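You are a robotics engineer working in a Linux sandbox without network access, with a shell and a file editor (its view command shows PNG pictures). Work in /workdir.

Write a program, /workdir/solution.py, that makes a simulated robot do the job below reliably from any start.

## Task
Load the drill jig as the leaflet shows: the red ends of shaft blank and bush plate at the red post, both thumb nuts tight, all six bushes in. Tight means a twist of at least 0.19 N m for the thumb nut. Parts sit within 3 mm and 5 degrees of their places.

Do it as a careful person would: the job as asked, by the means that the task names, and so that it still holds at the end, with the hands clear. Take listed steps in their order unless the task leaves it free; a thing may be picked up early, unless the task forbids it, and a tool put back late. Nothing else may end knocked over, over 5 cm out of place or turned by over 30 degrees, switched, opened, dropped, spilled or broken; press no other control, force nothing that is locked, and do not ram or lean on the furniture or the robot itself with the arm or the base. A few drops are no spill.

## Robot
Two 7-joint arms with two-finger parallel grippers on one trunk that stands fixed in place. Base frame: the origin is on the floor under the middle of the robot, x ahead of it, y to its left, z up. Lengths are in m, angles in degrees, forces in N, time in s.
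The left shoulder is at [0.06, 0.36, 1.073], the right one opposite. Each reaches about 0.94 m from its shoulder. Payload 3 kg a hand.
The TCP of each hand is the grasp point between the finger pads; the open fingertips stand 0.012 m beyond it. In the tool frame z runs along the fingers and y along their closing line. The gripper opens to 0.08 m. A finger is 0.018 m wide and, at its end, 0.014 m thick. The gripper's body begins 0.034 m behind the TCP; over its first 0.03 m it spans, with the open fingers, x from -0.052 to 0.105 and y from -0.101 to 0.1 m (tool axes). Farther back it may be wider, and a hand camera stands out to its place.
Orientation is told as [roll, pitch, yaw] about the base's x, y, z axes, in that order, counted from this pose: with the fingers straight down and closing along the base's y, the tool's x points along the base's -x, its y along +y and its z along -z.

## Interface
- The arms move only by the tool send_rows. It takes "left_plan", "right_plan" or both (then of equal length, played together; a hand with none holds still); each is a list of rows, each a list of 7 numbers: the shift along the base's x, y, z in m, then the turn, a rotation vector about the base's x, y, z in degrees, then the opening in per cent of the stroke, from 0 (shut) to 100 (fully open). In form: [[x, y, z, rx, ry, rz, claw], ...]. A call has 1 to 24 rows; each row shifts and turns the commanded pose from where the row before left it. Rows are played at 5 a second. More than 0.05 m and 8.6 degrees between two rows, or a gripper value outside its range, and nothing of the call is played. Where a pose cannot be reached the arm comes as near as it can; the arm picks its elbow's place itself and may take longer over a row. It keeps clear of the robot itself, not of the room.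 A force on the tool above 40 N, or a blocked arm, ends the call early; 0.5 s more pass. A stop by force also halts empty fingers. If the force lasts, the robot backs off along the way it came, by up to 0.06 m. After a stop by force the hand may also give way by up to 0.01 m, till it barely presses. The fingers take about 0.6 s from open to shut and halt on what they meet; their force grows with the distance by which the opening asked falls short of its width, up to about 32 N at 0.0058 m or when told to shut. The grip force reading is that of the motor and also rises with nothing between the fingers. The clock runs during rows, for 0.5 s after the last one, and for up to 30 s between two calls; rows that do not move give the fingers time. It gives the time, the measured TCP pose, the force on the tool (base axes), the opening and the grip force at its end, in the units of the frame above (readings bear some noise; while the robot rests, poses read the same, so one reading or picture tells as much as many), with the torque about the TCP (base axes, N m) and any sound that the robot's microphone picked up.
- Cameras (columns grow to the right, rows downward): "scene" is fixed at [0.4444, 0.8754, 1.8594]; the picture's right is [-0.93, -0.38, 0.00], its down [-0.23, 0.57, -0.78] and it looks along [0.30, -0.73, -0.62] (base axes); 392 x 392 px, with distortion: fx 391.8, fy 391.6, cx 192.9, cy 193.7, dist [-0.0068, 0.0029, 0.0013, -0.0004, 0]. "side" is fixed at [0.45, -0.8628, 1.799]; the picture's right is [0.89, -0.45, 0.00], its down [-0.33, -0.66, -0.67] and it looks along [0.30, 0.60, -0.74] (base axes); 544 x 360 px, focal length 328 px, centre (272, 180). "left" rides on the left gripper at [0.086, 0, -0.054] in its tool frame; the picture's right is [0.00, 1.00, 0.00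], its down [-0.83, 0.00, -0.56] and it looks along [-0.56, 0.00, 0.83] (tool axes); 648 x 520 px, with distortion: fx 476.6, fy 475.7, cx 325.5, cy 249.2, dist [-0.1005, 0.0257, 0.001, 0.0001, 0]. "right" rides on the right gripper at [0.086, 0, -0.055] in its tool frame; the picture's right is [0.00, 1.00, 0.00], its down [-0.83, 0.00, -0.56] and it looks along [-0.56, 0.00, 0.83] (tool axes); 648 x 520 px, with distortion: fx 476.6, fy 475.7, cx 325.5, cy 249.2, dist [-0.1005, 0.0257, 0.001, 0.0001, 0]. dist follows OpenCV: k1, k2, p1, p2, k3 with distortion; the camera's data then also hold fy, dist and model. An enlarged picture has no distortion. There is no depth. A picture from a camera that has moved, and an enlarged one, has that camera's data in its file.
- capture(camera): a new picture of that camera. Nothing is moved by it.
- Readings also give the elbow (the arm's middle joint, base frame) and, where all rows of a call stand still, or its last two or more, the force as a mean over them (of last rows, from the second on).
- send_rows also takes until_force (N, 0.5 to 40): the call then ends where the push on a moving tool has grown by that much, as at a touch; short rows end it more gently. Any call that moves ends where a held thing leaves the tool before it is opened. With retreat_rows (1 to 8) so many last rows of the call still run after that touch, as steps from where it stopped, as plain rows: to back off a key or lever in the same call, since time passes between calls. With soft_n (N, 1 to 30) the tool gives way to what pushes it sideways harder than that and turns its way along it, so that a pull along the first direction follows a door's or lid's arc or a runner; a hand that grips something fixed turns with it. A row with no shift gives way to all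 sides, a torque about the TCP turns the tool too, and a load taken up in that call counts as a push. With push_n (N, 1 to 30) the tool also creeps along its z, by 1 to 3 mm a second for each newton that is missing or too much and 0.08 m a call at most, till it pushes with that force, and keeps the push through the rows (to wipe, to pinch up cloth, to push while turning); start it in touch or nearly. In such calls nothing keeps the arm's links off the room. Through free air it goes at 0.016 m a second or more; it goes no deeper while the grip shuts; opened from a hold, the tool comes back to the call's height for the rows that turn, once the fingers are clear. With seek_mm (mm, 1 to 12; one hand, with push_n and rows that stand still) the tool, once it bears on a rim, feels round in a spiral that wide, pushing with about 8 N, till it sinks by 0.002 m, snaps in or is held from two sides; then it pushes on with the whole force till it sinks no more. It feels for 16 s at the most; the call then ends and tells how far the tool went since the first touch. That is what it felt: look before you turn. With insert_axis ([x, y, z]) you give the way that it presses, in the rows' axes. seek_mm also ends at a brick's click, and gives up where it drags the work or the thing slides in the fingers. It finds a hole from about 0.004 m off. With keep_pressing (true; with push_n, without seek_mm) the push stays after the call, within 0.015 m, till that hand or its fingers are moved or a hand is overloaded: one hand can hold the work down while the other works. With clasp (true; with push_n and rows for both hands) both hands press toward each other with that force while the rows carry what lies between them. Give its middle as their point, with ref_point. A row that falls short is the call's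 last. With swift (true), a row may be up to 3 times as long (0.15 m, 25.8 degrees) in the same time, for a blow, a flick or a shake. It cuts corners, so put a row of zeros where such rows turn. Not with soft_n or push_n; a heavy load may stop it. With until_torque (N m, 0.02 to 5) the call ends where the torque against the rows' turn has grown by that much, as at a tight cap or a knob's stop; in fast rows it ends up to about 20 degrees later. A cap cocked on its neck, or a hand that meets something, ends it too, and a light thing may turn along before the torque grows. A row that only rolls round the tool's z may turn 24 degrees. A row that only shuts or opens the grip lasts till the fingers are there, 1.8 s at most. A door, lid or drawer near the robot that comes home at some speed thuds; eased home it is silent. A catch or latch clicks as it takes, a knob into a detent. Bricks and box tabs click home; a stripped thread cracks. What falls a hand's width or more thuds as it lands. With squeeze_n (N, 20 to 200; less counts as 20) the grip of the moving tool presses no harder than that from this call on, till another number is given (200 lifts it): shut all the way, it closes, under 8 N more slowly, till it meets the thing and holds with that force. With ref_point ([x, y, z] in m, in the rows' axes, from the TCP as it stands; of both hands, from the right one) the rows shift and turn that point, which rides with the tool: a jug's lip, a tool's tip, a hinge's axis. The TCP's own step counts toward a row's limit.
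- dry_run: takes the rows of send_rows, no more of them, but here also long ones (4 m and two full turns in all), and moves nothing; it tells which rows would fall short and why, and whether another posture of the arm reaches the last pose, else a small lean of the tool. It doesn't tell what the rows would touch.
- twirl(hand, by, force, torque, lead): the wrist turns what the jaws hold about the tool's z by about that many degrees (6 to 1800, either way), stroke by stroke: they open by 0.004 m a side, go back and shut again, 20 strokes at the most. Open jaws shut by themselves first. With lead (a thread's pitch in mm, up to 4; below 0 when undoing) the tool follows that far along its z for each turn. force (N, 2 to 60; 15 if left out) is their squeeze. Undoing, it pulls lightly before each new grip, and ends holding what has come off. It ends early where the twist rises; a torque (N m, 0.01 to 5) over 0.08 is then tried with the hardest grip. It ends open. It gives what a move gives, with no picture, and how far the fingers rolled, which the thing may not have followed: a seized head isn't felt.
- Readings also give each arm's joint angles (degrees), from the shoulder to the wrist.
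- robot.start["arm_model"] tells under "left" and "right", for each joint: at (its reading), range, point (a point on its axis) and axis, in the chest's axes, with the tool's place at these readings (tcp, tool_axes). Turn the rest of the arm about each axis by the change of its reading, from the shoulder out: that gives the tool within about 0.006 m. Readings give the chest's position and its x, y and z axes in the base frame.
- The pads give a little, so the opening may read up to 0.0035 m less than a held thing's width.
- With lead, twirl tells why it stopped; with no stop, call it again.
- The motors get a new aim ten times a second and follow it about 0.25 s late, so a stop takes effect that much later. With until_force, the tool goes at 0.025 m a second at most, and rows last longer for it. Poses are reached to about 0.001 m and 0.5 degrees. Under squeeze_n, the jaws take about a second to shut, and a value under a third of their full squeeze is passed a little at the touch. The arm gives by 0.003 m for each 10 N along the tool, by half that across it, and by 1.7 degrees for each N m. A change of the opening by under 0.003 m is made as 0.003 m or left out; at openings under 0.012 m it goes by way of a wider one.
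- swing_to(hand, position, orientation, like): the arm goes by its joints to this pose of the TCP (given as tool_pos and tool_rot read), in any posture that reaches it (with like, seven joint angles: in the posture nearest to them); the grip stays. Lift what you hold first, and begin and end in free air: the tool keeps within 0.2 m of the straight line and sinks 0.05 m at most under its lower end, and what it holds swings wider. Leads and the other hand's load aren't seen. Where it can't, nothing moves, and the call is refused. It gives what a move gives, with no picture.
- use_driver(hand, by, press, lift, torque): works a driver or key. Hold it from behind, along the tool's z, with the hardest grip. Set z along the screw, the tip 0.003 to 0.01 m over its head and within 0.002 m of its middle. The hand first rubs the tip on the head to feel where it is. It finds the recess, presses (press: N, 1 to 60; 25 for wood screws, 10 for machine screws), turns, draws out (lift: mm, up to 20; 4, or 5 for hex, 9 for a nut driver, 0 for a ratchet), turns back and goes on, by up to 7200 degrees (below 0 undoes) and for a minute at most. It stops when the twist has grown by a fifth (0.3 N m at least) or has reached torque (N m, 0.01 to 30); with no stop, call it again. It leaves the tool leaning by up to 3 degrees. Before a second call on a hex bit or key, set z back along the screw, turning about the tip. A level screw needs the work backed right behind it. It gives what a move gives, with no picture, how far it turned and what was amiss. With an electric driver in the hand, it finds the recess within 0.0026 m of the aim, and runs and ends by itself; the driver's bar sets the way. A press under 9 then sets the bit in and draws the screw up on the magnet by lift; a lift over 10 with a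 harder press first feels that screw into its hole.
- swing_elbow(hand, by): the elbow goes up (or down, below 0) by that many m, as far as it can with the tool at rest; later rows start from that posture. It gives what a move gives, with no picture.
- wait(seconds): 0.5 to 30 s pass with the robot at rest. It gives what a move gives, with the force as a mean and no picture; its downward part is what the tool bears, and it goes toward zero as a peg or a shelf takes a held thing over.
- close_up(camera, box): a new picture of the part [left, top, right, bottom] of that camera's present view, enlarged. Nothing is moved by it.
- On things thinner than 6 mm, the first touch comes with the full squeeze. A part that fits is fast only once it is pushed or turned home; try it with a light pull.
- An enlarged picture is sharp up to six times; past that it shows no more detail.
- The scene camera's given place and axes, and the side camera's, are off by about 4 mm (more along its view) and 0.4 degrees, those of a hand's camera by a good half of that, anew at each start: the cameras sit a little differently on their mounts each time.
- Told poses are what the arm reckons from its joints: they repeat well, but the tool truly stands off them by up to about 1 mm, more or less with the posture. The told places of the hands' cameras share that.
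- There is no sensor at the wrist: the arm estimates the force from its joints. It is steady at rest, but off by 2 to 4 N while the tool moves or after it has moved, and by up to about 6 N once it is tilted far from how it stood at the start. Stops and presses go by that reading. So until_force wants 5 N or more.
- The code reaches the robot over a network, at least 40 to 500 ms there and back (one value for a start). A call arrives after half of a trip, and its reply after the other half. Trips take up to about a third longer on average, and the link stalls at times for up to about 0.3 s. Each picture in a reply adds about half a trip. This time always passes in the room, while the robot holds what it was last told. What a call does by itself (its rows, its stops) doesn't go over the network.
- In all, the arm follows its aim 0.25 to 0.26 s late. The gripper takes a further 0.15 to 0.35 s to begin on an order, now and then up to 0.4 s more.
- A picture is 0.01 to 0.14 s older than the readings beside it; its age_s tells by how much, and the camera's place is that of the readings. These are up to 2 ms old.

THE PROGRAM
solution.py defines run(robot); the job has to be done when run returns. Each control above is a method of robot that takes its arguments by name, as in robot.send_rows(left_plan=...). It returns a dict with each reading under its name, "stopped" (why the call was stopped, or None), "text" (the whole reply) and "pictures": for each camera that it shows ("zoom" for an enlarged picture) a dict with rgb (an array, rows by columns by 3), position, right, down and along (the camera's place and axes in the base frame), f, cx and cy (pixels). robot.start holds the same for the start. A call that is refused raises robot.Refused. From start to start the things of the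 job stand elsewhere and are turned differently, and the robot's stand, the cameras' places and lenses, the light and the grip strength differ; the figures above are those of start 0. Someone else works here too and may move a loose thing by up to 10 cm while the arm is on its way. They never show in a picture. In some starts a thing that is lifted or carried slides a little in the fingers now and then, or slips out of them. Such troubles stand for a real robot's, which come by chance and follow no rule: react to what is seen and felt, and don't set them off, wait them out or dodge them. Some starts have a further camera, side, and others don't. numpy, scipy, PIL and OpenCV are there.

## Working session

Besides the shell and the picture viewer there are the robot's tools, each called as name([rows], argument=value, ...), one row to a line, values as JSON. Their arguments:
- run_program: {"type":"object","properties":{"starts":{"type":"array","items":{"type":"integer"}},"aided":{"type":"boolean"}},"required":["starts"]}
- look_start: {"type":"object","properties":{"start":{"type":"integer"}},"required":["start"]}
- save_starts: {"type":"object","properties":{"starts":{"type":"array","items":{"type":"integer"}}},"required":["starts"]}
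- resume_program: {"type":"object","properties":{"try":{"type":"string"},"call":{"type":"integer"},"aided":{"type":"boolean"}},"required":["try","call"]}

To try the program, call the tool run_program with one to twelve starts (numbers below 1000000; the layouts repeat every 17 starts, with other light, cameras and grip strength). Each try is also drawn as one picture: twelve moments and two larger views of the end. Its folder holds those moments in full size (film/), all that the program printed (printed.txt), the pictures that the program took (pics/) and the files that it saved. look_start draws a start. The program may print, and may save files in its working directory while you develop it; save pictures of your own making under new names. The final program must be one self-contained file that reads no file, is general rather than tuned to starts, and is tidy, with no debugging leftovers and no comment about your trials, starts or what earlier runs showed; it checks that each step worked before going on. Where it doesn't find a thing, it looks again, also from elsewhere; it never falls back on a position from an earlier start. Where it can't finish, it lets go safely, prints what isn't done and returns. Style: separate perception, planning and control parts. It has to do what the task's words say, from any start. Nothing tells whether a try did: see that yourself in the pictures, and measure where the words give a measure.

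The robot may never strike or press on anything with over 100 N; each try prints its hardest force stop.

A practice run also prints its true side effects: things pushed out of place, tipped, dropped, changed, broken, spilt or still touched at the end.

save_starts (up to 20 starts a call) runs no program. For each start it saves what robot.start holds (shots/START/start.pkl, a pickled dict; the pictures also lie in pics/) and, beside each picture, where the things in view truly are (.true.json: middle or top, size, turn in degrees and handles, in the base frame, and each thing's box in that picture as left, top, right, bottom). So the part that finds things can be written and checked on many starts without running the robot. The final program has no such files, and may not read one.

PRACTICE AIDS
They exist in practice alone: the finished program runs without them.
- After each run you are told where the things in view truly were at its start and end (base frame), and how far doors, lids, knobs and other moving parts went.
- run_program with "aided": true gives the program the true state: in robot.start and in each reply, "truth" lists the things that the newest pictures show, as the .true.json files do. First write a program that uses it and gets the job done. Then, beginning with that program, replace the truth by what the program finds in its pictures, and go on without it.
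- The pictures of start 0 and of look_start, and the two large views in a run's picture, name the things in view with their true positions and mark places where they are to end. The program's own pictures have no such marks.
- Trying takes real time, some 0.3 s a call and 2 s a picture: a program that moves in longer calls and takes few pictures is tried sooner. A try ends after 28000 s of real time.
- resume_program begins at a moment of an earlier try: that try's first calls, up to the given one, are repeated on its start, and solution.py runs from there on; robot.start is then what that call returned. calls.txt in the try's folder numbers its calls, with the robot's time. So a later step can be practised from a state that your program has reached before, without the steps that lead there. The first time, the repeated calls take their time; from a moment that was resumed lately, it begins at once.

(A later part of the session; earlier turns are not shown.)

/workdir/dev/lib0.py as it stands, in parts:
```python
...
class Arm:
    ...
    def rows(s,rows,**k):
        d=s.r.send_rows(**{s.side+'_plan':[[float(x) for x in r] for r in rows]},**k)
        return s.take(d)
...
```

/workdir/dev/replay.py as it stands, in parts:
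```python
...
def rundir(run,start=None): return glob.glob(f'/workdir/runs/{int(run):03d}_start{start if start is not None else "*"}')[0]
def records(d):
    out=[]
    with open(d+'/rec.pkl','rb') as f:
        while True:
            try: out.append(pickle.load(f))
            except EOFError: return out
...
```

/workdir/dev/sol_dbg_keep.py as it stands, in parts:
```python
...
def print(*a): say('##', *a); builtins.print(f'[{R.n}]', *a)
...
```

```bash
cd /workdir; grep -n "twirl\|twist" runs/028_start65/trace.txt | cut -c1-150 | head -5; sed -n '/twirl/{=;p}' runs/028_start65/calls.txt | head -8 | tr '\n' ' '; cd dev; python3 - <<'E'
from replay import *
rec=records(rundir(28,65))
k=[i for i,r in enumerate(rec) if r[0]=='twirl'][2]-1
print(k,rec[k][2]['right_tool_pos'],rec[k][2]['right_tool_rot'],rec[k][2]['right_joint angles'],rec[k][2]['right_finger_gap'])
print([t for t in rec[k][2]['truth'] if t['name']=='thumb nut'])
print(rec[0][2]['arm_model']['right']['range'])
E
```

```text
64:[220 p62 594s] twirl {'hand': 'right', 'by': 1500, 'force': 40, 'torque': 0.3, 'lead': 1.25} fingers rolled: 1070.0 | strokes: 7 z 876.2
65:[227 p62 664s] twirl {'hand': 'right', 'by': 1500, 'force': 40, 'torque': 0.3, 'lead': 1.25} fingers rolled: 940.0 | strokes: 6 z 868.9
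66:[234 p62 698s] twirl {'hand': 'right', 'by': 1500, 'force': 40, 'torque': 0.3, 'lead': 1.25} fingers rolled: 182.0 | strokes: 3 | stopped: the twis
67:[240 p62 713s] twist (-100,) z 870.8 gap 24.6 
68:[245 p62 730s] twirl {'hand': 'right', 'by': 1500, 'force': 40, 'torque': 0.3, 'lead': 1.25} fingers rolled: 2.0 | strokes: 2 | stopped: the twist 
220 220 593.5 s twirl 227 227 664.4 s twirl 234 234 698.2 s twirl 245 245 730.3 s twirl 233 [0.6217, -0.4136, 0.8728] [0.0, 0.1, -101.0] [24.9, 22.9, -30.2, 123.8, 18.7, 37.7, 82.7] 0.039
[{'name': 'thumb nut', 'centre': [0.472, -0.069, 0.807], 'size': [0.026, 0.026, 0.014], 'yaw': 42.0, 'tilt': 0, 'foot_top_z': [0.8, 0.814]}, {'name': 'thumb nut', 'centre': [0.622, -0.414, 0.863], 'size': [0.026, 0.026, 0.014], 'yaw': 75.0, 'tilt': 0, 'foot_top_z': [0.856, 0.87]}]
[[-164.0, 164.0], [-99.0, 99.0], [-164.0, 164.0], [6.0, 174.0], [-164.0, 164.0], [-33.0, 179.0], [-209.0, 119.0]]
```

```bash
cd /workdir; cat > solution.py <<'E'
import numpy as np
def run(robot):
    def go(rows,claw,**k):
        return robot.send_rows(right_plan=[[*r,claw] for r in rows],**k)
    S=[0]*6; home=np.array([0.6217,-0.4136,0.8705])
    def centre():
        d=go([S]*3,45)
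        for _ in range(2): d=go([[*(0.8*(home-d['right_tool_pos'])),-0.8*d['right_tool_rot'][0],-0.8*d['right_tool_rot'][1],0],S],45)
        return d
    def yaw():
        d=robot.close_up(camera='right',box=[200,200,448,400]); return [t['yaw'] for t in d.get('truth',[]) if t['name']=='thumb nut' and abs(t['centre'][1]-home[1])<.01]
    go([[0,0,0,0,0,8]]*15+[S],45)
    def stroke(claw,by=60,n=12,**k):
        centre(); a=go([S]*6,claw,**k); d=go([[0,0,0,0,0,-by/n]]*n,claw,**k); go([S]*3,45); e=go([[0,0,0,0,0,by/10]]*10+[S],45)
        print('claw',claw,k,'grip %.1f %.1f'%(a['right_finger_force'],d['right_finger_force']),'gap',a['right_finger_gap'],'T',a['right_wrist_torque'][2],d['right_wrist_torque'][2],'yaw',yaw())
    for claw in [30.5]*6+[29.5]*2+[28.5]*2+[27.5]*2+[26.5]*2+[25]*2+[0]*3: stroke(claw)
    for claw in (45,28.5,0):
      for rep in range(2):
        centre(); d=go([S]*6,claw); F0=d['right_mean force'][2]; out=[]
        for k in range(6):
            d=go([[0,0,0.002 if claw else 0.0025,0,0,0]],claw); out.append(round(d['right_contact_force'][2]-F0,1))
        print('up claw',claw,'grip',d['right_finger_force'],out,d['right_tool_pos'][2]); go([S]*4,45)
E
```

```text
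(no output)
```

resume_program(try="028_start65", call=233, aided=true)

```text
start 65: the program ran to its end; ended at 1038 s after 219 calls; force stops 0; side effects: none; picture: runs/030_start65/film.png
truly, at the start (base frame, m): vee block middle [0.54, -0.52, 0.815], turned -83.0 degrees; vee block middle [0.682, -0.546, 0.815], turned 143.0 degrees; shaft blank middle [0.474, -0.28, 0.819], turned 90.0 degrees; bush plate middle [0.538, -0.28, 0.806], turned -89.0 degrees; drill bush middle [0.577, 0.017, 0.81], turned 141.0 degrees; drill bush middle [0.532, -0.115, 0.808], turned -177.0 degrees; drill bush middle [0.452, -0.001, 0.81], turned 65.0 degrees; drill bush middle [0.622, -0.106, 0.808], turned 179.0 degrees; drill bush middle [0.661, -0.017, 0.81], turned 109.0 degrees; drill bush middle [0.658, 0.028, 0.81], turned 35.0 degrees; thumb nut middle [0.472, -0.069, 0.807], turned 42.0 degrees; thumb nut middle [0.476, -0.448, 0.807], turned -67.0 degrees; green plug middle [0.463, 0.071, 0.806], turned 180.0 degrees; red plug middle [0.494, 0.076, 0.806], turned 0.0 degrees; blue plug middle [0.521, 0.071, 0.806], turned 180.0 degrees; yellow plug middle [0.55, 0.076, 0.806], turned 180.0 degrees
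truly, at the end (base frame, m): vee block middle [0.622, -0.334, 0.825], turned -90.0 degrees; vee block middle [0.622, -0.218, 0.825], turned 90.0 degrees; shaft blank middle [0.622, -0.28, 0.838], turned -90.0 degrees; bush plate middle [0.622, -0.28, 0.849], turned -90.0 degrees; drill bush middle [0.577, 0.017, 0.81], turned 141.0 degrees; drill bush middle [0.596, -0.583, 0.808], turned -179.0 degrees; drill bush middle [0.452, -0.001, 0.81], turned 65.0 degrees; drill bush middle [0.486, -0.581, 0.808], turned 30.0 degrees; drill bush middle [0.661, -0.017, 0.81], turned 109.0 degrees; drill bush middle [0.658, 0.028, 0.81], turned 35.0 degrees; thumb nut middle [0.472, -0.069, 0.807], turned 42.0 degrees; thumb nut middle [0.622, -0.414, 0.862], turned -108.0 degrees; power key of the roller stand middle [0.742, -0.46, 0.821], slid to -0.0 (shut 0.0, open 0.002); idle roller middle [0.771, -0.46, 0.85], turned to 0.0 degrees (shut 0.0, open 360.0); driven roller middle [0.798, -0.46, 0.85], turned to 0.0 degrees (shut 0.0, open 360.0); reject crate middle [0.82, -0.14, 0.837], turned -90.0 degrees
truly, parts that move: idle roller turns from 0 (shut) to 360 (open) degrees: 0 at the start, 0 to 0 on the way, 0 at the end; power key of the roller stand slides from 0 (shut) to 2 (open) mm: -0 at the start, -0 to -0 on the way, -0 at the end; driven roller turns from 0 (shut) to 360 (open) degrees: 0 at the start, 0 to 0 on the way, 0 at the end; right bench drawer slides from 0 (shut) to 340 (open) mm: 0 at the start, 0 to 0 on the way, 0 at the end
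claw 30.5 {} grip 7.4 7.1 gap 0.0257 T 0.12 0.08 yaw [15.0]
claw 30.5 {} grip 4.3 5.0 gap 0.0257 T -0.11 -0.07 yaw [-45.0]
claw 30.5 {} grip 5.7 5.1 gap 0.0257 T 0.04 0.02 yaw [-76.0]
claw 30.5 {} grip 5.6 5.1 gap 0.0257 T 0.1 -0.02 yaw [-79.0]
claw 30.5 {} grip 5.1 4.6 gap 0.0254 T -0.11 0.11 yaw [-80.0]
claw 30.5 {} grip 4.9 4.2 gap 0.0254 T 0.08 0.21 yaw [-82.0]
claw 29.5 {} grip 8.2 7.7 gap 0.0254 T 0.15 0.05 yaw [-86.0]
claw 29.5 {} grip 9.3 9.5 gap 0.025 T -0.03 -0.08 yaw [-88.0]
claw 28.5 {} grip 8.6 12.9 gap 0.025 T -0.06 -0.09 yaw [-90.0]
claw 28.5 {} grip 12.8 12.6 gap 0.025 T -0.08 0.2 yaw [-91.0]
claw 27.5 {} grip 17.9 17.8 gap 0.025 T 0.0 0.03 yaw [-94.0]
claw 27.5 {} grip 16.9 17.6 gap 0.0254 T -0.01 0.04 yaw [-94.0]
claw 26.5 {} grip 21.3 22.3 gap 0.0254 T -0.16 0.19 yaw [-96.0]
claw 26.5 {} grip 21.9 22.3 gap 0.0254 T 0.11 0.05 yaw [-97.0]
claw 25 {} grip 26.6 26.3 gap 0.0254 T -0.14 0.02 yaw [-98.0]
claw 25 {} grip 26.2 26.2 gap 0.0254 T 0.02 0.12 yaw [-98.0]
claw 0 {} grip 44.3 44.0 gap 0.025 T -0.15 0.17 yaw [-107.0]
claw 0 {} grip 43.8 44.4 gap 0.025 T 0.1 0.41 yaw [-107.0]
claw 0 {} grip 43.9 44.0 gap 0.025 T 0.25 0.39 yaw [-108.0]
up claw 45 grip 0.1 [-0.1, -1.3, 0.1, -0.0, 0.2, -1.9] 0.8824
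up claw 45 grip 0.0 [1.2, 1.1, 1.0, 0.9, 1.8, 0.4] 0.8834
up claw 28.5 grip 11.7 [-4.2, -7.5, -7.8, -8.0, -8.2, -7.2] 0.8788
up claw 28.5 grip 11.8 [-3.8, -6.9, -8.1, -7.6, -7.4, -4.2] 0.8798
up claw 0 grip 44.5 [-5.4, -9.6, -16.8, -19.9, -23.4, -25.4] 0.8737
up claw 0 grip 43.6 [-6.3, -10.7, -16.8, -21.1, -23.4, -24.5] 0.876
```

```bash
cd /workdir; cat > dev/tq_head.py <<'E'
import numpy as np
def run(robot):
    def go(rows,claw,**k):
        return robot.send_rows(right_plan=[[*map(float,r),claw] for r in rows],**k)
    S=[0]*6; home=np.array(HOME)
    def centre(z=0,claw=45,off=(0,0)):
        d=go([S]*3,claw); goal=home+[*off,z]
        for _ in range(2): d=go([[*(0.85*(goal-d['right_tool_pos'])),-0.8*d['right_tool_rot'][0],-0.8*d['right_tool_rot'][1],0],S],claw)
        return d
    def yaw():
        d=robot.close_up(camera='right',box=[200,200,448,400]); return [t['yaw'] for t in d.get('truth',[]) if t['name']=='thumb nut' and abs(t['centre'][1]-home[1])<.01]
    def stroke(claw,by=60,n=12,**k):
        centre(); a=go([S]*6,claw,**k); d=go([[0,0,0,0,0,-by/n]]*n,claw,**k); go([S]*3,45); e=go([[0,0,0,0,0,by/10]]*10+[S],45)
        print('claw',claw,by,n,k,'grip %.1f'%(d['right_finger_force']),'T',a['right_wrist_torque'][2],d['right_wrist_torque'][2],'yaw',yaw())
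    def top(push,gap=18,by=60,n=12):
        centre(0.014); c=gap/0.8; centre(0.0125,c); a=go([S]*8,c,push_n=push); d=go([[0,0,0,0,0,-by/n]]*n,c,push_n=push)
        go([[0,0,0.012,0,0,0],S],c); go([[0,0,0,0,0,by/10]]*10+[S],45)
        print('top',push,gap,'F',a['right_contact_force'],d['right_contact_force'],'z',d['right_tool_pos'][2],'gap',d['right_finger_gap'],'T',a['right_wrist_torque'][2],d['right_wrist_torque'][2],'yaw',yaw(),d['stopped'])
E
cat dev/tq_head.py > solution.py; cat >> solution.py <<'E'
    go([[0,0,0,0,0,8]]*15+[S],45)
    for _ in range(3): stroke(30.5)
    for p in (10,20): top(p)
    for _ in range(3): stroke(0,squeeze_n=20)
    for p in (20,30,30): top(p)
    top(30,22)
    for _ in range(3): stroke(0,72,3,squeeze_n=20)
    for _ in range(4): stroke(0,100,24,squeeze_n=20)
HOME=[0.6217,-0.4136,0.8705]
E
```

```text
(no output)
```

resume_program(try="028_start65", call=233, aided=true)

```text
start 65: the program ran to its end; ended at 986 s after 171 calls; force stops 2, the hardest at 40 N; side effects: none; picture: runs/031_start65/film.png
truly, at the start (base frame, m): vee block middle [0.54, -0.52, 0.815], turned -83.0 degrees; vee block middle [0.682, -0.546, 0.815], turned 143.0 degrees; shaft blank middle [0.474, -0.28, 0.819], turned 90.0 degrees; bush plate middle [0.538, -0.28, 0.806], turned -89.0 degrees; drill bush middle [0.577, 0.017, 0.81], turned 141.0 degrees; drill bush middle [0.532, -0.115, 0.808], turned -177.0 degrees; drill bush middle [0.452, -0.001, 0.81], turned 65.0 degrees; drill bush middle [0.622, -0.106, 0.808], turned 179.0 degrees; drill bush middle [0.661, -0.017, 0.81], turned 109.0 degrees; drill bush middle [0.658, 0.028, 0.81], turned 35.0 degrees; thumb nut middle [0.472, -0.069, 0.807], turned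 42.0 degrees; thumb nut middle [0.476, -0.448, 0.807], turned -67.0 degrees; green plug middle [0.463, 0.071, 0.806], turned 180.0 degrees; red plug middle [0.494, 0.076, 0.806], turned 0.0 degrees; blue plug middle [0.521, 0.071, 0.806], turned 180.0 degrees; yellow plug middle [0.55, 0.076, 0.806], turned 180.0 degrees
truly, at the end (base frame, m): bush plate middle [0.622, -0.28, 0.849], turned -90.0 degrees; drill bush middle [0.658, 0.028, 0.81], turned 35.0 degrees; thumb nut middle [0.472, -0.069, 0.807], turned 42.0 degrees; thumb nut middle [0.622, -0.414, 0.862], turned -102.0 degrees; idle roller middle [0.771, -0.46, 0.85], turned to 0.0 degrees (shut 0.0, open 360.0); driven roller middle [0.798, -0.46, 0.85], turned to 0.0 degrees (shut 0.0, open 360.0); reject crate middle [0.82, -0.14, 0.837], turned -90.0 degrees
truly, parts that move: power key of the roller stand slides from 0 (shut) to 2 (open) mm: -0 at the start, -0 to -0 on the way, -0 at the end; idle roller turns from 0 (shut) to 360 (open) degrees: 0 at the start, 0 to 0 on the way, 0 at the end; driven roller turns from 0 (shut) to 360 (open) degrees: 0 at the start, 0 to 0 on the way, 0 at the end
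claw 30.5 60 12 {} grip 7.5 T 0.16 0.06 yaw [15.0]
claw 30.5 60 12 {} grip 5.5 T -0.02 -0.08 yaw [-43.0]
claw 30.5 60 12 {} grip 7.3 T 0.0 0.09 yaw [-82.0]
top 10 18 F [-3.0, 1.8, 9.5] [-0.2, -0.6, 11.8] z 0.8815 gap 0.0183 T 0.0 -0.18 yaw [-83.0] None
top 20 18 F [-9.1, 1.1, 20.5] [-4.3, -2.9, 20.5] z 0.8816 gap 0.0183 T 0.04 0.0 yaw [-85.0] None
claw 0 60 12 {'squeeze_n': 20} grip 19.5 T 0.18 0.06 yaw [-95.0]
claw 0 60 12 {'squeeze_n': 20} grip 22.1 T 0.02 -0.03 yaw [-96.0]
claw 0 60 12 {'squeeze_n': 20} grip 21.1 T -0.1 0.06 yaw [-96.0]
top 20 18 F [-9.5, 3.3, 20.2] [-3.3, -2.7, 19.2] z 0.8817 gap 0.0175 T 0.05 0.07 yaw [-96.0] None
top 30 18 F [-13.5, 1.7, 30.7] [-7.5, -2.1, 28.3] z 0.8813 gap 0.0175 T 0.05 -0.02 yaw [-96.0] None
top 30 18 F [-2.0, 1.5, -0.1] [-4.1, -4.7, 31.2] z 0.8811 gap 0.0179 T -0.09 -0.03 yaw [-97.0] None
top 30 22 F [-13.7, 2.5, 30.0] [0.2, 1.7, -4.7] z 0.8747 gap 0.025 T -0.19 -0.1 yaw [-97.0] stopped in row 4 (right hand): the force on the tool passed its limit at 40 N (the readings are from after the stop); the commanded pose is now the measured one
claw 0 72 3 {'squeeze_n': 20} grip 19.0 T 0.09 0.17 yaw [-98.0]
claw 0 72 3 {'squeeze_n': 20} grip 18.8 T -0.12 0.03 yaw [-100.0]
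claw 0 72 3 {'squeeze_n': 20} grip 18.7 T -0.09 0.13 yaw [-100.0]
claw 0 100 24 {'squeeze_n': 20} grip 17.1 T -0.16 0.24 yaw [-101.0]
claw 0 100 24 {'squeeze_n': 20} grip 17.5 T -0.15 0.12 yaw [-101.0]
claw 0 100 24 {'squeeze_n': 20} grip 17.1 T -0.13 -0.04 yaw [-101.0]
claw 0 100 24 {'squeeze_n': 20} grip 19.8 T -0.06 0.16 yaw [-102.0]
```

```bash
cd /workdir; cat dev/tq_head.py > solution.py; cat >> solution.py <<'E'
    go([S]*3,45); go([[0,0,0.02,0,0,0]]*3+[S],45)
    d=go([[0,-0.0267,0,0,0,0]]*10+[S],45); print(d['right_joint angles'])
    go([[0,0,0,0,0,(d['right_joint angles'][6]+90)/15]]*15+[S],45)
    centre(0.03); d=centre(0.01); print(d['right_joint angles'],yaw())
    for _ in range(4): stroke(0,96,4)
    for _ in range(3): stroke(0,100,24)
    def shut_turning():
        centre(0,40); d=go([[0,0,0,0,0,-12]]*10,0); go([S]*3,45); go([[0,0,0,0,0,12]]*10+[S],45); print('shut turning',d['right_finger_force'],yaw())
    for _ in range(3): shut_turning()
    def pry(deg):
        centre(); d=go([S]*5,0); y=np.radians(d['right_tool_rot'][2]); rows=[]
        for k in range(12):
            a=y-np.radians(5*k); t=deg/6*(1 if k<6 else -1); rows.append([0,0,0,t*np.cos(a),t*np.sin(a),-5])
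        d=go(rows,0); go([S]*3,45); go([[0,0,0,0,0,6]]*10+[S],45); print('pry',deg,d['right_finger_force'],yaw(),d['stopped'])
    for g in (4,-4,6): pry(g)
    for _ in range(4): stroke(0,192,8)
HOME=[0.6219,-0.3637,0.8705]
E
cd dev; python3 - <<'E'
from replay import *
rec=records(rundir(28,68)); print(rec[239][2]['right_tool_pos'])
E
```

```text
[0.6215, -0.3643, 0.8705]
```

resume_program(try="028_start68", call=349, aided=true)

```text
start 68: the program crashed; ended at 1535 s after 123 calls; force stops 2, the hardest at 40 N; side effects: jig plate is still touched; picture: runs/032_start68/film.png
truly, at the start (base frame, m): vee block middle [0.543, -0.488, 0.815], turned -9.0 degrees; vee block middle [0.632, -0.508, 0.815], turned -13.0 degrees; shaft blank middle [0.474, -0.23, 0.819], turned 90.0 degrees; bush plate middle [0.541, -0.266, 0.806], turned -85.0 degrees; drill bush middle [0.534, 0.01, 0.815], turned -90.0 degrees; drill bush middle [0.489, -0.054, 0.81], turned 127.0 degrees; drill bush middle [0.609, 0.091, 0.81], turned 49.0 degrees; drill bush middle [0.57, -0.026, 0.815], turned -90.0 degrees; drill bush middle [0.662, -0.018, 0.81], turned 115.0 degrees; drill bush middle [0.697, -0.103, 0.81], turned 103.0 degrees; thumb nut middle [0.444, -0.014, 0.807], turned 17.0 degrees; thumb nut middle [0.467, -0.471, 0.807], turned -99.0 degrees; blue plug middle [0.521, 0.121, 0.806], turned -180.0 degrees; yellow plug middle [0.55, 0.126, 0.806], turned -180.0 degrees; red plug middle [0.494, 0.126, 0.806], turned 0.0 degrees; green plug middle [0.463, 0.121, 0.806], turned -180.0 degrees
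truly, at the end (base frame, m): vee block middle [0.622, -0.284, 0.825], turned 90.0 degrees; bush plate middle [0.622, -0.23, 0.849], turned -90.0 degrees; drill bush middle [0.534, 0.01, 0.815], turned -90.0 degrees; drill bush middle [0.489, -0.054, 0.81], turned 127.0 degrees; drill bush middle [0.609, 0.091, 0.81], turned 49.0 degrees; drill bush middle [0.57, -0.026, 0.815], turned -90.0 degrees; drill bush middle [0.662, -0.018, 0.81], turned 115.0 degrees; thumb nut middle [0.622, -0.096, 0.862], turned -13.0 degrees; thumb nut middle [0.622, -0.364, 0.862], turned -128.0 degrees; power key of the roller stand middle [0.742, -0.41, 0.821], slid to -0.0 (shut 0.0, open 0.002); idle roller middle [0.772, -0.41, 0.85], turned to 0.0 degrees (shut 0.0, open 360.0); driven roller middle [0.798, -0.41, 0.85], turned to 0.0 degrees (shut 0.0, open 360.0); reject crate middle [0.82, -0.09, 0.837], turned -90.0 degrees
truly, parts that move: power key of the roller stand slides from 0 (shut) to 2 (open) mm: -0 at the start, -0 to -0 on the way, -0 at the end; idle roller turns from 0 (shut) to 360 (open) degrees: 0 at the start, 0 to 0 on the way, 0 at the end; driven roller turns from 0 (shut) to 360 (open) degrees: 0 at the start, 0 to 0 on the way, 0 at the end
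[43.4, 17.9, -44.7, 123.6, 17.8, 44.7, 17.4]
[27.1, 21.0, -27.4, 124.1, 15.3, 38.3, -87.8] [-122.0]
claw 0 96 4 {} grip 19.5 T 0.04 0.02 yaw [-124.0]
claw 0 96 4 {} grip 20.4 T -0.15 0.2 yaw [-124.0]
claw 0 96 4 {} grip 19.2 T 0.08 -0.15 yaw [-126.0]
claw 0 96 4 {} grip 19.9 T -0.06 -0.09 yaw [-126.0]
claw 0 100 24 {} grip 19.6 T -0.06 0.14 yaw [-127.0]
claw 0 100 24 {} grip 20.3 T 0.0 0.2 yaw [-127.0]
claw 0 100 24 {} grip 20.3 T -0.13 0.19 yaw [-127.0]
shut turning 20.0 [-128.0]
shut turning 19.9 [-128.0]
shut turning 20.1 [-128.0]
pry 4 20.2 [-128.0] None
pry -4 20.7 [-128.0] None
pry 6 20.4 [-128.0] None
claw 0 192 8 {} grip 19.8 T -0.05 0.04 yaw [-128.0]
Traceback (most recent call last):
  File "solution.py", line 34, in run
    for _ in range(4): stroke(0,192,8)
                       ~~~~~~^^^^^^^^^
  File "solution.py", line 13, in stroke
    centre(); a=go([S]*6,claw,**k); d=go([[0,0,0,0,0,-by/n]]*n,claw,**k); go([S]*3,45); e=go([[0,0,0,0,0,by/10]]*10+[S],45)
    ~~~~~~^^
  File "solution.py", line 8, in centre
    for _ in range(2): d=go([[*(0.85*(goal-d['right_tool_pos'])),-0.8*d['right_tool_rot'][0],-0.8*d['right_tool_rot'][1],0],S],claw)
                         ~~^^^^^^^^^^^^^^^^^^^^^^^^^^^^^^^^^^^^^^^^^^^^^^^^^^^^^^^^^^^^^^^^^^^^^^^^^^^^^^^^^^^^^^^^^^^^^^^^^^^^^^^^^
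  File "solution.py", line 4, in go
    return robot.send_rows(right_plan=[[*map(float,r),claw] for r in rows],**k)
           ~~~~~~~~~~~~~~~^^^^^^^^^^^^^^^^^^^^^^^^^^^^^^^^^^^^^^^^^^^^^^^^^^^^^
Refused: row 1 steps farther than a row can; nothing moved
```

```bash
cd /workdir; cat dev/tq_head.py > solution.py; cat >> solution.py <<'E'
    go([S]*3,45); go([[0,0,0.02,0,0,0]]*3+[S],45)
    d=go([[0,-0.0267,0,0,0,0]]*10+[S],45)
    go([[0,0,0,0,0,(d['right_joint angles'][6]+45)/15]]*15+[S],45)
    centre(0.03); d=centre(0.01); print(d['right_joint angles'],yaw())
    for _ in range(12): stroke(0,48,6)
    for _ in range(4): stroke(0,80,10)
HOME=[0.6215,-0.3643,0.8705]
E
```

```text
(no output)
```

resume_program(try="028_start68", call=349, aided=true)

```text
start 68: the program ran to its end; ended at 1550 s after 139 calls; force stops 0; side effects: none; picture: runs/033_start68/film.png
truly, at the start (base frame, m): vee block middle [0.543, -0.488, 0.815], turned -9.0 degrees; vee block middle [0.632, -0.508, 0.815], turned -13.0 degrees; shaft blank middle [0.474, -0.23, 0.819], turned 90.0 degrees; bush plate middle [0.541, -0.266, 0.806], turned -85.0 degrees; drill bush middle [0.534, 0.01, 0.815], turned -90.0 degrees; drill bush middle [0.489, -0.054, 0.81], turned 127.0 degrees; drill bush middle [0.609, 0.091, 0.81], turned 49.0 degrees; drill bush middle [0.57, -0.026, 0.815], turned -90.0 degrees; drill bush middle [0.662, -0.018, 0.81], turned 115.0 degrees; drill bush middle [0.697, -0.103, 0.81], turned 103.0 degrees; thumb nut middle [0.444, -0.014, 0.807], turned 17.0 degrees; thumb nut middle [0.467, -0.471, 0.807], turned -99.0 degrees; blue plug middle [0.521, 0.121, 0.806], turned -180.0 degrees; yellow plug middle [0.55, 0.126, 0.806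], turned -180.0 degrees; red plug middle [0.494, 0.126, 0.806], turned 0.0 degrees; green plug middle [0.463, 0.121, 0.806], turned -180.0 degrees
truly, at the end (base frame, m): vee block middle [0.622, -0.284, 0.825], turned 90.0 degrees; bush plate middle [0.622, -0.23, 0.849], turned -90.0 degrees; drill bush middle [0.534, 0.01, 0.815], turned -90.0 degrees; drill bush middle [0.489, -0.054, 0.81], turned 127.0 degrees; drill bush middle [0.609, 0.091, 0.81], turned 49.0 degrees; drill bush middle [0.57, -0.026, 0.815], turned -90.0 degrees; drill bush middle [0.662, -0.018, 0.81], turned 115.0 degrees; thumb nut middle [0.622, -0.096, 0.862], turned -13.0 degrees; thumb nut middle [0.622, -0.364, 0.862], turned -124.0 degrees; power key of the roller stand middle [0.742, -0.41, 0.821], slid to -0.0 (shut 0.0, open 0.002); idle roller middle [0.772, -0.41, 0.85], turned to 0.0 degrees (shut 0.0, open 360.0); driven roller middle [0.798, -0.41, 0.85], turned to 0.0 degrees (shut 0.0, open 360.0); reject crate middle [0.82, -0.09, 0.837], turned -90.0 degrees
truly, parts that move: power key of the roller stand slides from 0 (shut) to 2 (open) mm: -0 at the start, -0 to -0 on the way, -0 at the end; idle roller turns from 0 (shut) to 360 (open) degrees: 0 at the start, 0 to 0 on the way, 0 at the end; driven roller turns from 0 (shut) to 360 (open) degrees: 0 at the start, 0 to 0 on the way, 0 at the end
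[33.3, 22.1, -33.7, 124.4, 19.6, 38.5, -46.0] [-122.0]
claw 0 48 6 {} grip 19.5 T 0.07 -0.02 yaw [-122.0]
claw 0 48 6 {} grip 20.1 T -0.06 0.07 yaw [-122.0]
claw 0 48 6 {} grip 19.8 T 0.04 -0.02 yaw [-122.0]
claw 0 48 6 {} grip 20.5 T 0.08 0.0 yaw [-123.0]
claw 0 48 6 {} grip 20.0 T 0.15 -0.12 yaw [-123.0]
claw 0 48 6 {} grip 19.5 T 0.04 -0.11 yaw [-123.0]
claw 0 48 6 {} grip 20.1 T 0.05 0.0 yaw [-123.0]
claw 0 48 6 {} grip 20.2 T -0.05 -0.14 yaw [-123.0]
claw 0 48 6 {} grip 20.2 T 0.14 -0.11 yaw [-123.0]
claw 0 48 6 {} grip 20.2 T 0.03 -0.09 yaw [-123.0]
claw 0 48 6 {} grip 19.8 T 0.19 -0.02 yaw [-123.0]
claw 0 48 6 {} grip 20.1 T -0.01 0.09 yaw [-123.0]
claw 0 80 10 {} grip 19.8 T 0.04 0.06 yaw [-123.0]
claw 0 80 10 {} grip 20.4 T 0.12 0.03 yaw [-124.0]
claw 0 80 10 {} grip 19.5 T -0.1 -0.07 yaw [-124.0]
claw 0 80 10 {} grip 20.0 T 0.02 -0.05 yaw [-124.0]
```

```bash
cd /workdir && ls && cat src/60_arm.py
```

```text
build.py
dev
pics
runs
shots
solution.py
src
src_v19
src_v20
src_v21
src_v24
src_v25
start0
# ======================================================================================
# Control: the arm
# ======================================================================================

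BENCH_HEIGHT = 0.8
FREE_HEIGHT = BENCH_HEIGHT + 0.28
ROW_TIME, MOST_ROWS = 0.2, 24
STILL = [0.0] * 6


class Arm:
    """One arm: its last readings, the pose it was last told, and straight moves from there."""

    def __init__(self, robot, side):
        self.robot, self.side, self.model = robot, side, robot.start["arm_model"][side]
        self.take_over(robot.start)
        self.opening = min(self.gap, STROKE)
        self.reach = Reach(np.add(robot.start["chest position"], self.model["point"][0]))

    def read(self, reply):
        rot = Rotation.from_euler("xyz", reply[self.side + "_tool_rot"], degrees=True).as_matrix()
        self.pose = Pose(reply[self.side + "_tool_pos"], rot @ FINGERS_DOWN)
        self.gap, self.grip_force = reply[self.side + "_finger_gap"], reply[self.side + "_finger_force"]
        self.joints = np.array(reply[self.side + "_joint angles"])
        self.stopped = reply["stopped"]

    def take_over(self, reply):
        """After a call that moved the arm by itself, go on from where it now stands."""
        self.read(reply)
        self.aim = self.pose

    def is_at(self, goal, within=1.5 * MM, degrees=0.8):
        return norm(self.pose.pos - goal.pos) < within and angle_apart(self.pose, goal) < degrees

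    def rows_to(self, goals, speed, turn_speed):
        """Rows through the goal poses, easing in and out of each leg."""
        rows, at = [], self.aim
        for goal in goals:
            start, swing = at, norm(self.reach.angles(goal) - self.reach.angles(at))
            places = [pose.pos for pose in self.reach.between(start, goal, np.linspace(0, 1, 21))]
            length = 20 * np.linalg.norm(np.diff(places, axis=0), axis=1).max()
            count = max(1, math.ceil(max(length / speed, swing / turn_speed) / ROW_TIME))
            pace = np.ones(count) if count < 2 else np.array([0.3, 0.7] + [1] * (count - 2) + [0.7, 0.3])
            for to in self.reach.between(start, goal, np.cumsum(pace) / pace.sum()):
                rows.append([*(to.pos - at.pos), *turn_vector(to.rot @ at.rot.T)])
                at = to
        return rows

    def play(self, rows, **options):
        """Play rows; False if the robot ended them early."""
        claw = float(np.clip(100 * self.opening / STROKE, 0, 100))
        for part in np.array_split(np.array(rows, float), math.ceil(len(rows) / MOST_ROWS)):
            options[self.side + "_plan"] = [[*row, claw] for row in part.tolist()]
            self.read(self.robot.send_rows(**options))
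            if self.stopped:
                self.aim = self.pose
                return False
        return True

    def move(self, *goals, speed=0.2, turn_speed=38.0, **options):
        """Go through the goal poses; False if stopped on the way."""
        done = self.play(self.rows_to(goals, speed, turn_speed) + [STILL], **options)
        self.aim = goals[-1] if done and self.is_at(goals[-1]) else self.pose
        return done

    def settle_at(self, goal, within=0.4 * MM, degrees=0.25, tries=4):
        """Go to a goal close by, and work off what the joints' friction leaves."""
        if not self.is_at(goal) and not self.move(goal, speed=0.05):
            return False
        for _ in range(tries):
            if self.is_at(goal, within, degrees):
                break
            shift, spin = goal.pos - self.pose.pos, turn_vector(goal.rot @ self.pose.rot.T)
            gain = 1.0 if norm(shift) > 1.5 * MM else 0.7
            if not self.play([[*(gain * shift), *(gain * spin)], STILL]):
                return False
        self.aim = goal
        return True

    def set_gap(self, gap):
        self.opening = gap
        self.play([STILL] * 3)

    def feel_down(self, goal, force, speed=0.02):
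        """Go to a goal below; False if something was met before."""
        return self.move(goal, speed=speed, until_force=force)

    def seek_hole(self, push):
        self.play([STILL] * 3, push_n=push, seek_mm=4, insert_axis=[0, 0, -1])
        self.aim = self.pose

    def twist(self, degrees):
        """Turn slowly about the vertical, with the hardest grip."""
        self.opening = 0.0
        self.play([STILL] * 3, squeeze_n=200)
        self.play([[0, 0, 0, 0, 0, degrees / MOST_ROWS]] * MOST_ROWS)
        self.aim = self.pose

    def twirl(self, degrees, torque, lead):
        """Screw on what the fingers stand round. Gives how far they rolled till it took that torque, or None."""
        reply = self.robot.twirl(hand=self.side, by=degrees, force=40, torque=torque, lead=lead / MM)
        self.take_over(reply)
        self.opening = self.gap
        self.unwind()
        return abs(reply["fingers rolled"]) if "torque asked" in reply["text"] else None

    def unwind(self):
        """Turn the last joint back from the ends of its range."""
        low, high = self.model["range"][-1]
        back = np.clip(self.joints[-1], low + 40, high - 40) - self.joints[-1]
        if back:
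            self.play([[0, 0, 0, *(back / 6 * self.pose.axis(2))]] * 6 + [STILL])
            self.aim = self.pose

    def rise_clear(self):
        return self.move(self.aim.shifted(max(FREE_HEIGHT - self.aim.pos[2], 0) * Z))

    def start_afresh(self):
        """Go up, and back to the posture that the arm began in."""
        position, orientation, joints = (list(self.robot.start[f"{self.side}_{name}"])
                                         for name in ("tool_pos", "tool_rot", "joint angles"))
        with suppress(self.robot.Refused):
            if self.rise_clear():
                self.take_over(self.robot.swing_to(hand=self.side, position=position, orientation=orientation,
                                                   like=joints))

    def raise_elbow(self):
        """Bring the elbow back over the wrist if it has drifted aside."""
        if abs(self.joints[2]) > 30:
            with suppress(self.robot.Refused):
                self.read(self.robot.swing_elbow(hand=self.side, by=0.2))
        if abs(self.joints[2]) > 70:
            self.start_afresh()
```

```bash
cd /workdir && cat src/70_hand.py
```

```text
# ======================================================================================
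# Control: the working hand
# ======================================================================================

HOVER = 45 * MM
TOUCH_FORCE = 8.0
# The torque asked of a nut: well over "tight", but no more than the pads pass on for each newton of grip.
NUT_TORQUES, TORQUE_PER_GRIP = (0.21, 0.3), 0.01


class Setback(Exception):
    """An attempt has failed; the job may try again."""


@dataclass(eq=False)
class Load:
    """What the hand holds: the thing, its pose in the tool's axes, and the opening that it gave."""
    thing: Thing
    transfer: Transfer
    hold: Pose
    gap: float


class Hand:
    """The right hand: it goes about among the things on the bench, looks at them, takes and sets them."""

    def __init__(self, robot):
        self.robot, self.arm = robot, Arm(robot, "right")
        self.camera = Camera(robot.capture(camera="right")["pictures"]["right"], self.arm.pose)
        self.bench, self.load = None, None

    def planner(self, thing=None):
        return Planner(self.bench, self.arm.reach, thing)

    # ---- going about and looking

    def look(self, points=None):
        """A view from where the hand stands, enlarged round the points if there are any."""
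        if points is None:
            picture = self.robot.capture(camera="right")["pictures"]["right"]
        else:
            box = self.camera.box_round(self.arm.pose, points)
            picture = self.robot.close_up(camera="right", box=box)["pictures"]["zoom"]
        return View(picture, self.camera, self.arm.pose.pos, self.arm.gap)

    def look_round(self, kind, pose, room=12 * MM):
        """A view of a thing that should be about here."""
        size = kind.size + room
        return self.look(pose(kind.middle) + size * np.vstack([np.eye(3), -np.eye(3)]) if size < 0.1 else None)

    def skin(self):
        """Points on the hand and its load, in the tool's axes."""
        skins = [HAND_BODY, finger_skin(self.arm.gap), finger_skin(self.arm.opening)]
        if self.load:
            skins.append(self.load.hold(self.load.thing.kind.skin[::5]))
        return np.vstack(skins)

    def height_to_travel(self, goal):
        if self.bench is None:
            return 0.0
        path = self.arm.reach.between(self.arm.aim, goal, np.linspace(0, 1, 50))
        return self.planner(self.load and self.load.thing).safe_height(path, self.skin())

    def travel(self, goal):
        """Go to a pose in free air, up and over whatever stands between."""
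        arm = self.arm
        for tries in range(4):
            height = self.height_to_travel(goal)
            legs = [pose.shifted((height - pose.pos[2]) * Z) for pose in (arm.aim, goal) if pose.pos[2] < height]
            if arm.aim.pos[2] < height <= goal.pos[2] or goal.pos[2] >= height:
                legs = legs[:1]
            arrived = arm.move(*legs, goal, speed=0.12 if self.load else 0.2)
            self.check_load()
            if not arrived:
                raise Setback("the hand met something on its way")
            if arm.is_at(goal):
                return
            if tries == 0 and not arm.is_at(goal, 10 * MM, 5):
                arm.start_afresh()
        raise Setback("the arm can't reach there")

    def go_to_see(self, point, yaw, tilt, distance):
        """Bring the camera to bear on a point; False if that can't be done."""
        poses = self.arm.reach.poses_to_see(self.camera, point, yaw, tilt, distance)
        planner, skin = self.bench and self.planner(), self.skin()
        pose = next((pose for pose in poses if planner is None or planner.is_in_free_air(pose, skin)), None)
        try:
            if pose:
                self.travel(pose)
        except Setback:
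            return False
        return bool(pose)

    def rise(self, height=HOVER):
        self.arm.move(self.arm.aim.shifted(height * Z), speed=0.06)
        self.check_load()

    def views_of(self, kind, pose):
        """Close views of a thing, from above and aslant."""
        if kind in SMALL_KINDS:
            spots = [(kind.middle, 34), (kind.middle, 0)]
        else:
            spots = [(kind.middle + 0.08 * X, 25), (kind.middle - 0.08 * X, 5)]
        return [self.look_round(kind, pose, 16 * MM)
                for point, tilt in spots if self.go_to_see(pose(point), 0, tilt, 0.2)]

    # ---- taking

    def find_again(self, thing, transfer):
        """Hover over a thing and measure it from there. Gives its pose and the views of it."""
        kind, hidden = thing.kind, self.bench.hidden_by_others(thing)
        hover = transfer.pick.shifted(HOVER * transfer.way_up)
        self.travel(hover)
        for look in (lambda: [self.look_round(kind, transfer.source)], lambda: self.views_of(kind, transfer.source)):
            views = look()
            seen = fit_thing(kind, views, transfer.source, slack=(3, 3, 0.4, 0, 0, 4), hidden=hidden)
            if seen.support > LEAST_SUPPORT:
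                break
        else:
            raise Setback(f"the {kind.name} is no longer there")
        thing.pose = seen.pose
        shift = seen.middle - transfer.source(kind.middle)
        if norm(shift[:2]) > 3 * MM or angle_apart(seen.pose, transfer.source) > 6:
            raise Setback(f"the {kind.name} has shifted")
        if not self.arm.is_at(hover):
            self.travel(hover)
        return views

    def take(self, thing, transfer):
        """Grip a thing as planned, and lift it."""
        arm, kind, grip = self.arm, thing.kind, transfer.grip
        arm.opening = grip.gap(transfer.room)
        views = self.find_again(thing, transfer)
        pick = thing.pose @ grip.tool
        near = pick.shifted(24 * MM * transfer.way_up)
        if arm.feel_down(near, TOUCH_FORCE) and arm.settle_at(near):
            arm.feel_down(pick, TOUCH_FORCE)
        if arm.pose.pos[2] > pick.pos[2] + 1.5 * MM:
            raise Setback(f"the hand met something over the {kind.name}")
        views.append(self.look_round(kind, thing.pose))
        seen = fit_thing(kind, views, thing.pose, FINE_MM, (1.5, 1.5, 1, 0, 0, 2), self.bench.hidden_by_others(thing))
        arm.set_gap(0.0)
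        if not grip.least_gap < arm.gap < grip.width + 2.5 * MM:
            arm.set_gap(grip.gap(transfer.room))
            raise Setback(f"the fingers didn't close on the {kind.name}")
        self.load = Load(thing, transfer, between_pads(arm.pose.inverse() @ seen.pose, grip, kind), arm.gap)
        self.rise(30 * MM)

    def check_load(self):
        load = self.load
        if load and self.arm.gap < load.transfer.grip.least_gap:
            load.thing.pose, self.load = self.arm.pose @ load.hold, None
            raise Setback(f"the {load.thing.kind.name} slipped out of the fingers")

    def check_hold(self, view):
        """Correct the load's pose in the hand by what the view shows."""
        load = self.load
        hold = fit_held(load.thing.kind, view, load.hold)
        if hold is None:
            raise Setback(f"the {load.thing.kind.name} has slid too far in the fingers")
        load.hold = hold

    # ---- setting down

    def let_go(self):
        load, self.load = self.load, None
        load.thing.pose = self.arm.pose @ load.hold
        self.arm.set_gap(load.transfer.grip.gap(ROOM_TO_LET_GO))

    def set_down(self, target):
        """Stand the load on the bench and leave it."""
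        thing, goal = self.load.thing, target @ self.load.hold.inverse()
        self.travel(goal.shifted(20 * MM * Z))
        self.arm.feel_down(goal.shifted(-0.5 * MM * Z), 6.0, 0.012)
        self.check_load()
        self.let_go()
        thing.pose = target
        self.rise()

    def insert(self, step):
        """Bring the load into its seat, and keep hold of it. Gives the seat's pose as seen from there."""
        arm, load = self.arm, self.load
        target, short = load.transfer.target, load.transfer.short
        near_enough = min(3 * MM, (step.entry - short) / 2)
        for _ in range(3):
            over = (target @ load.hold.inverse()).shifted((step.entry + 15 * MM) * Z)
            if arm.is_at(over, 20 * MM, 10):
                arm.move(over, speed=0.05)
            else:
                self.travel(over)
            self.check_load()
            view = self.look()
            self.check_hold(view)
            seen_target = self.bench.correction(view) @ target
            goal = (seen_target @ load.hold.inverse()).shifted(short * Z)
            if self.planner(load.thing).touches(goal, load.gap):
                raise Setback(f"the {step.kind.name} can't go in as it is held")
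            arm.settle_at(goal.shifted((step.entry - short + 3 * MM) * Z))
            self.check_load()
            arm.feel_down(goal.shifted(-1.5 * MM * Z), min(step.push, 12), 0.01)
            if arm.pose.pos[2] > goal.pos[2] + 1.5 * MM:
                self.check_load()
                arm.seek_hole(step.push)
            self.check_load()
            if arm.pose.pos[2] < goal.pos[2] + near_enough:
                return seen_target
            self.rise(max(over.pos[2] - arm.pose.pos[2], 0))
        raise Setback(f"the {step.kind.name} doesn't go in")

    def screw_down(self, seat):
        """Run the held nut down its stud and tighten it; leaves the fingers open round it.

        Where the wrist feels the nut stop, the hardest grip twists on till the fingers slip.
        The nut counts as tight once it then takes the full torque without turning.
        """
        arm, load, self.load = self.arm, self.load, None
        load.thing.pose, open_gap, twisted = seat, load.transfer.grip.gap(5 * MM), False
        torque = float(np.clip(TORQUE_PER_GRIP * arm.grip_force, *NUT_TORQUES))
        for _ in range(12):
            rolled = arm.twirl(1500, torque, THREAD_PITCH)
            tight = twisted and rolled is not None and rolled < 45
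            if tight or arm.gap < NUT_RADIUS * 2:
                break
            twisted = rolled is not None
            if twisted:
                self.stand_round(seat, arm.reach.middle_yaw(arm.pose), 3.5 * MM)
                arm.twist(-100)
                arm.set_gap(open_gap)
            self.stand_round(seat, arm.reach.angles(arm.pose)[0], 6 * MM)
        arm.set_gap(open_gap)
        return tight

    def stand_round(self, seat, yaw, clearance):
        """Centre the open fingers on a stud, with their tips that far over the nut's seat."""
        self.arm.settle_at(Pose(seat.pos + (clearance + FINGER_REACH) * Z, hand_rot(yaw)), 0.5 * MM, 0.4)
```

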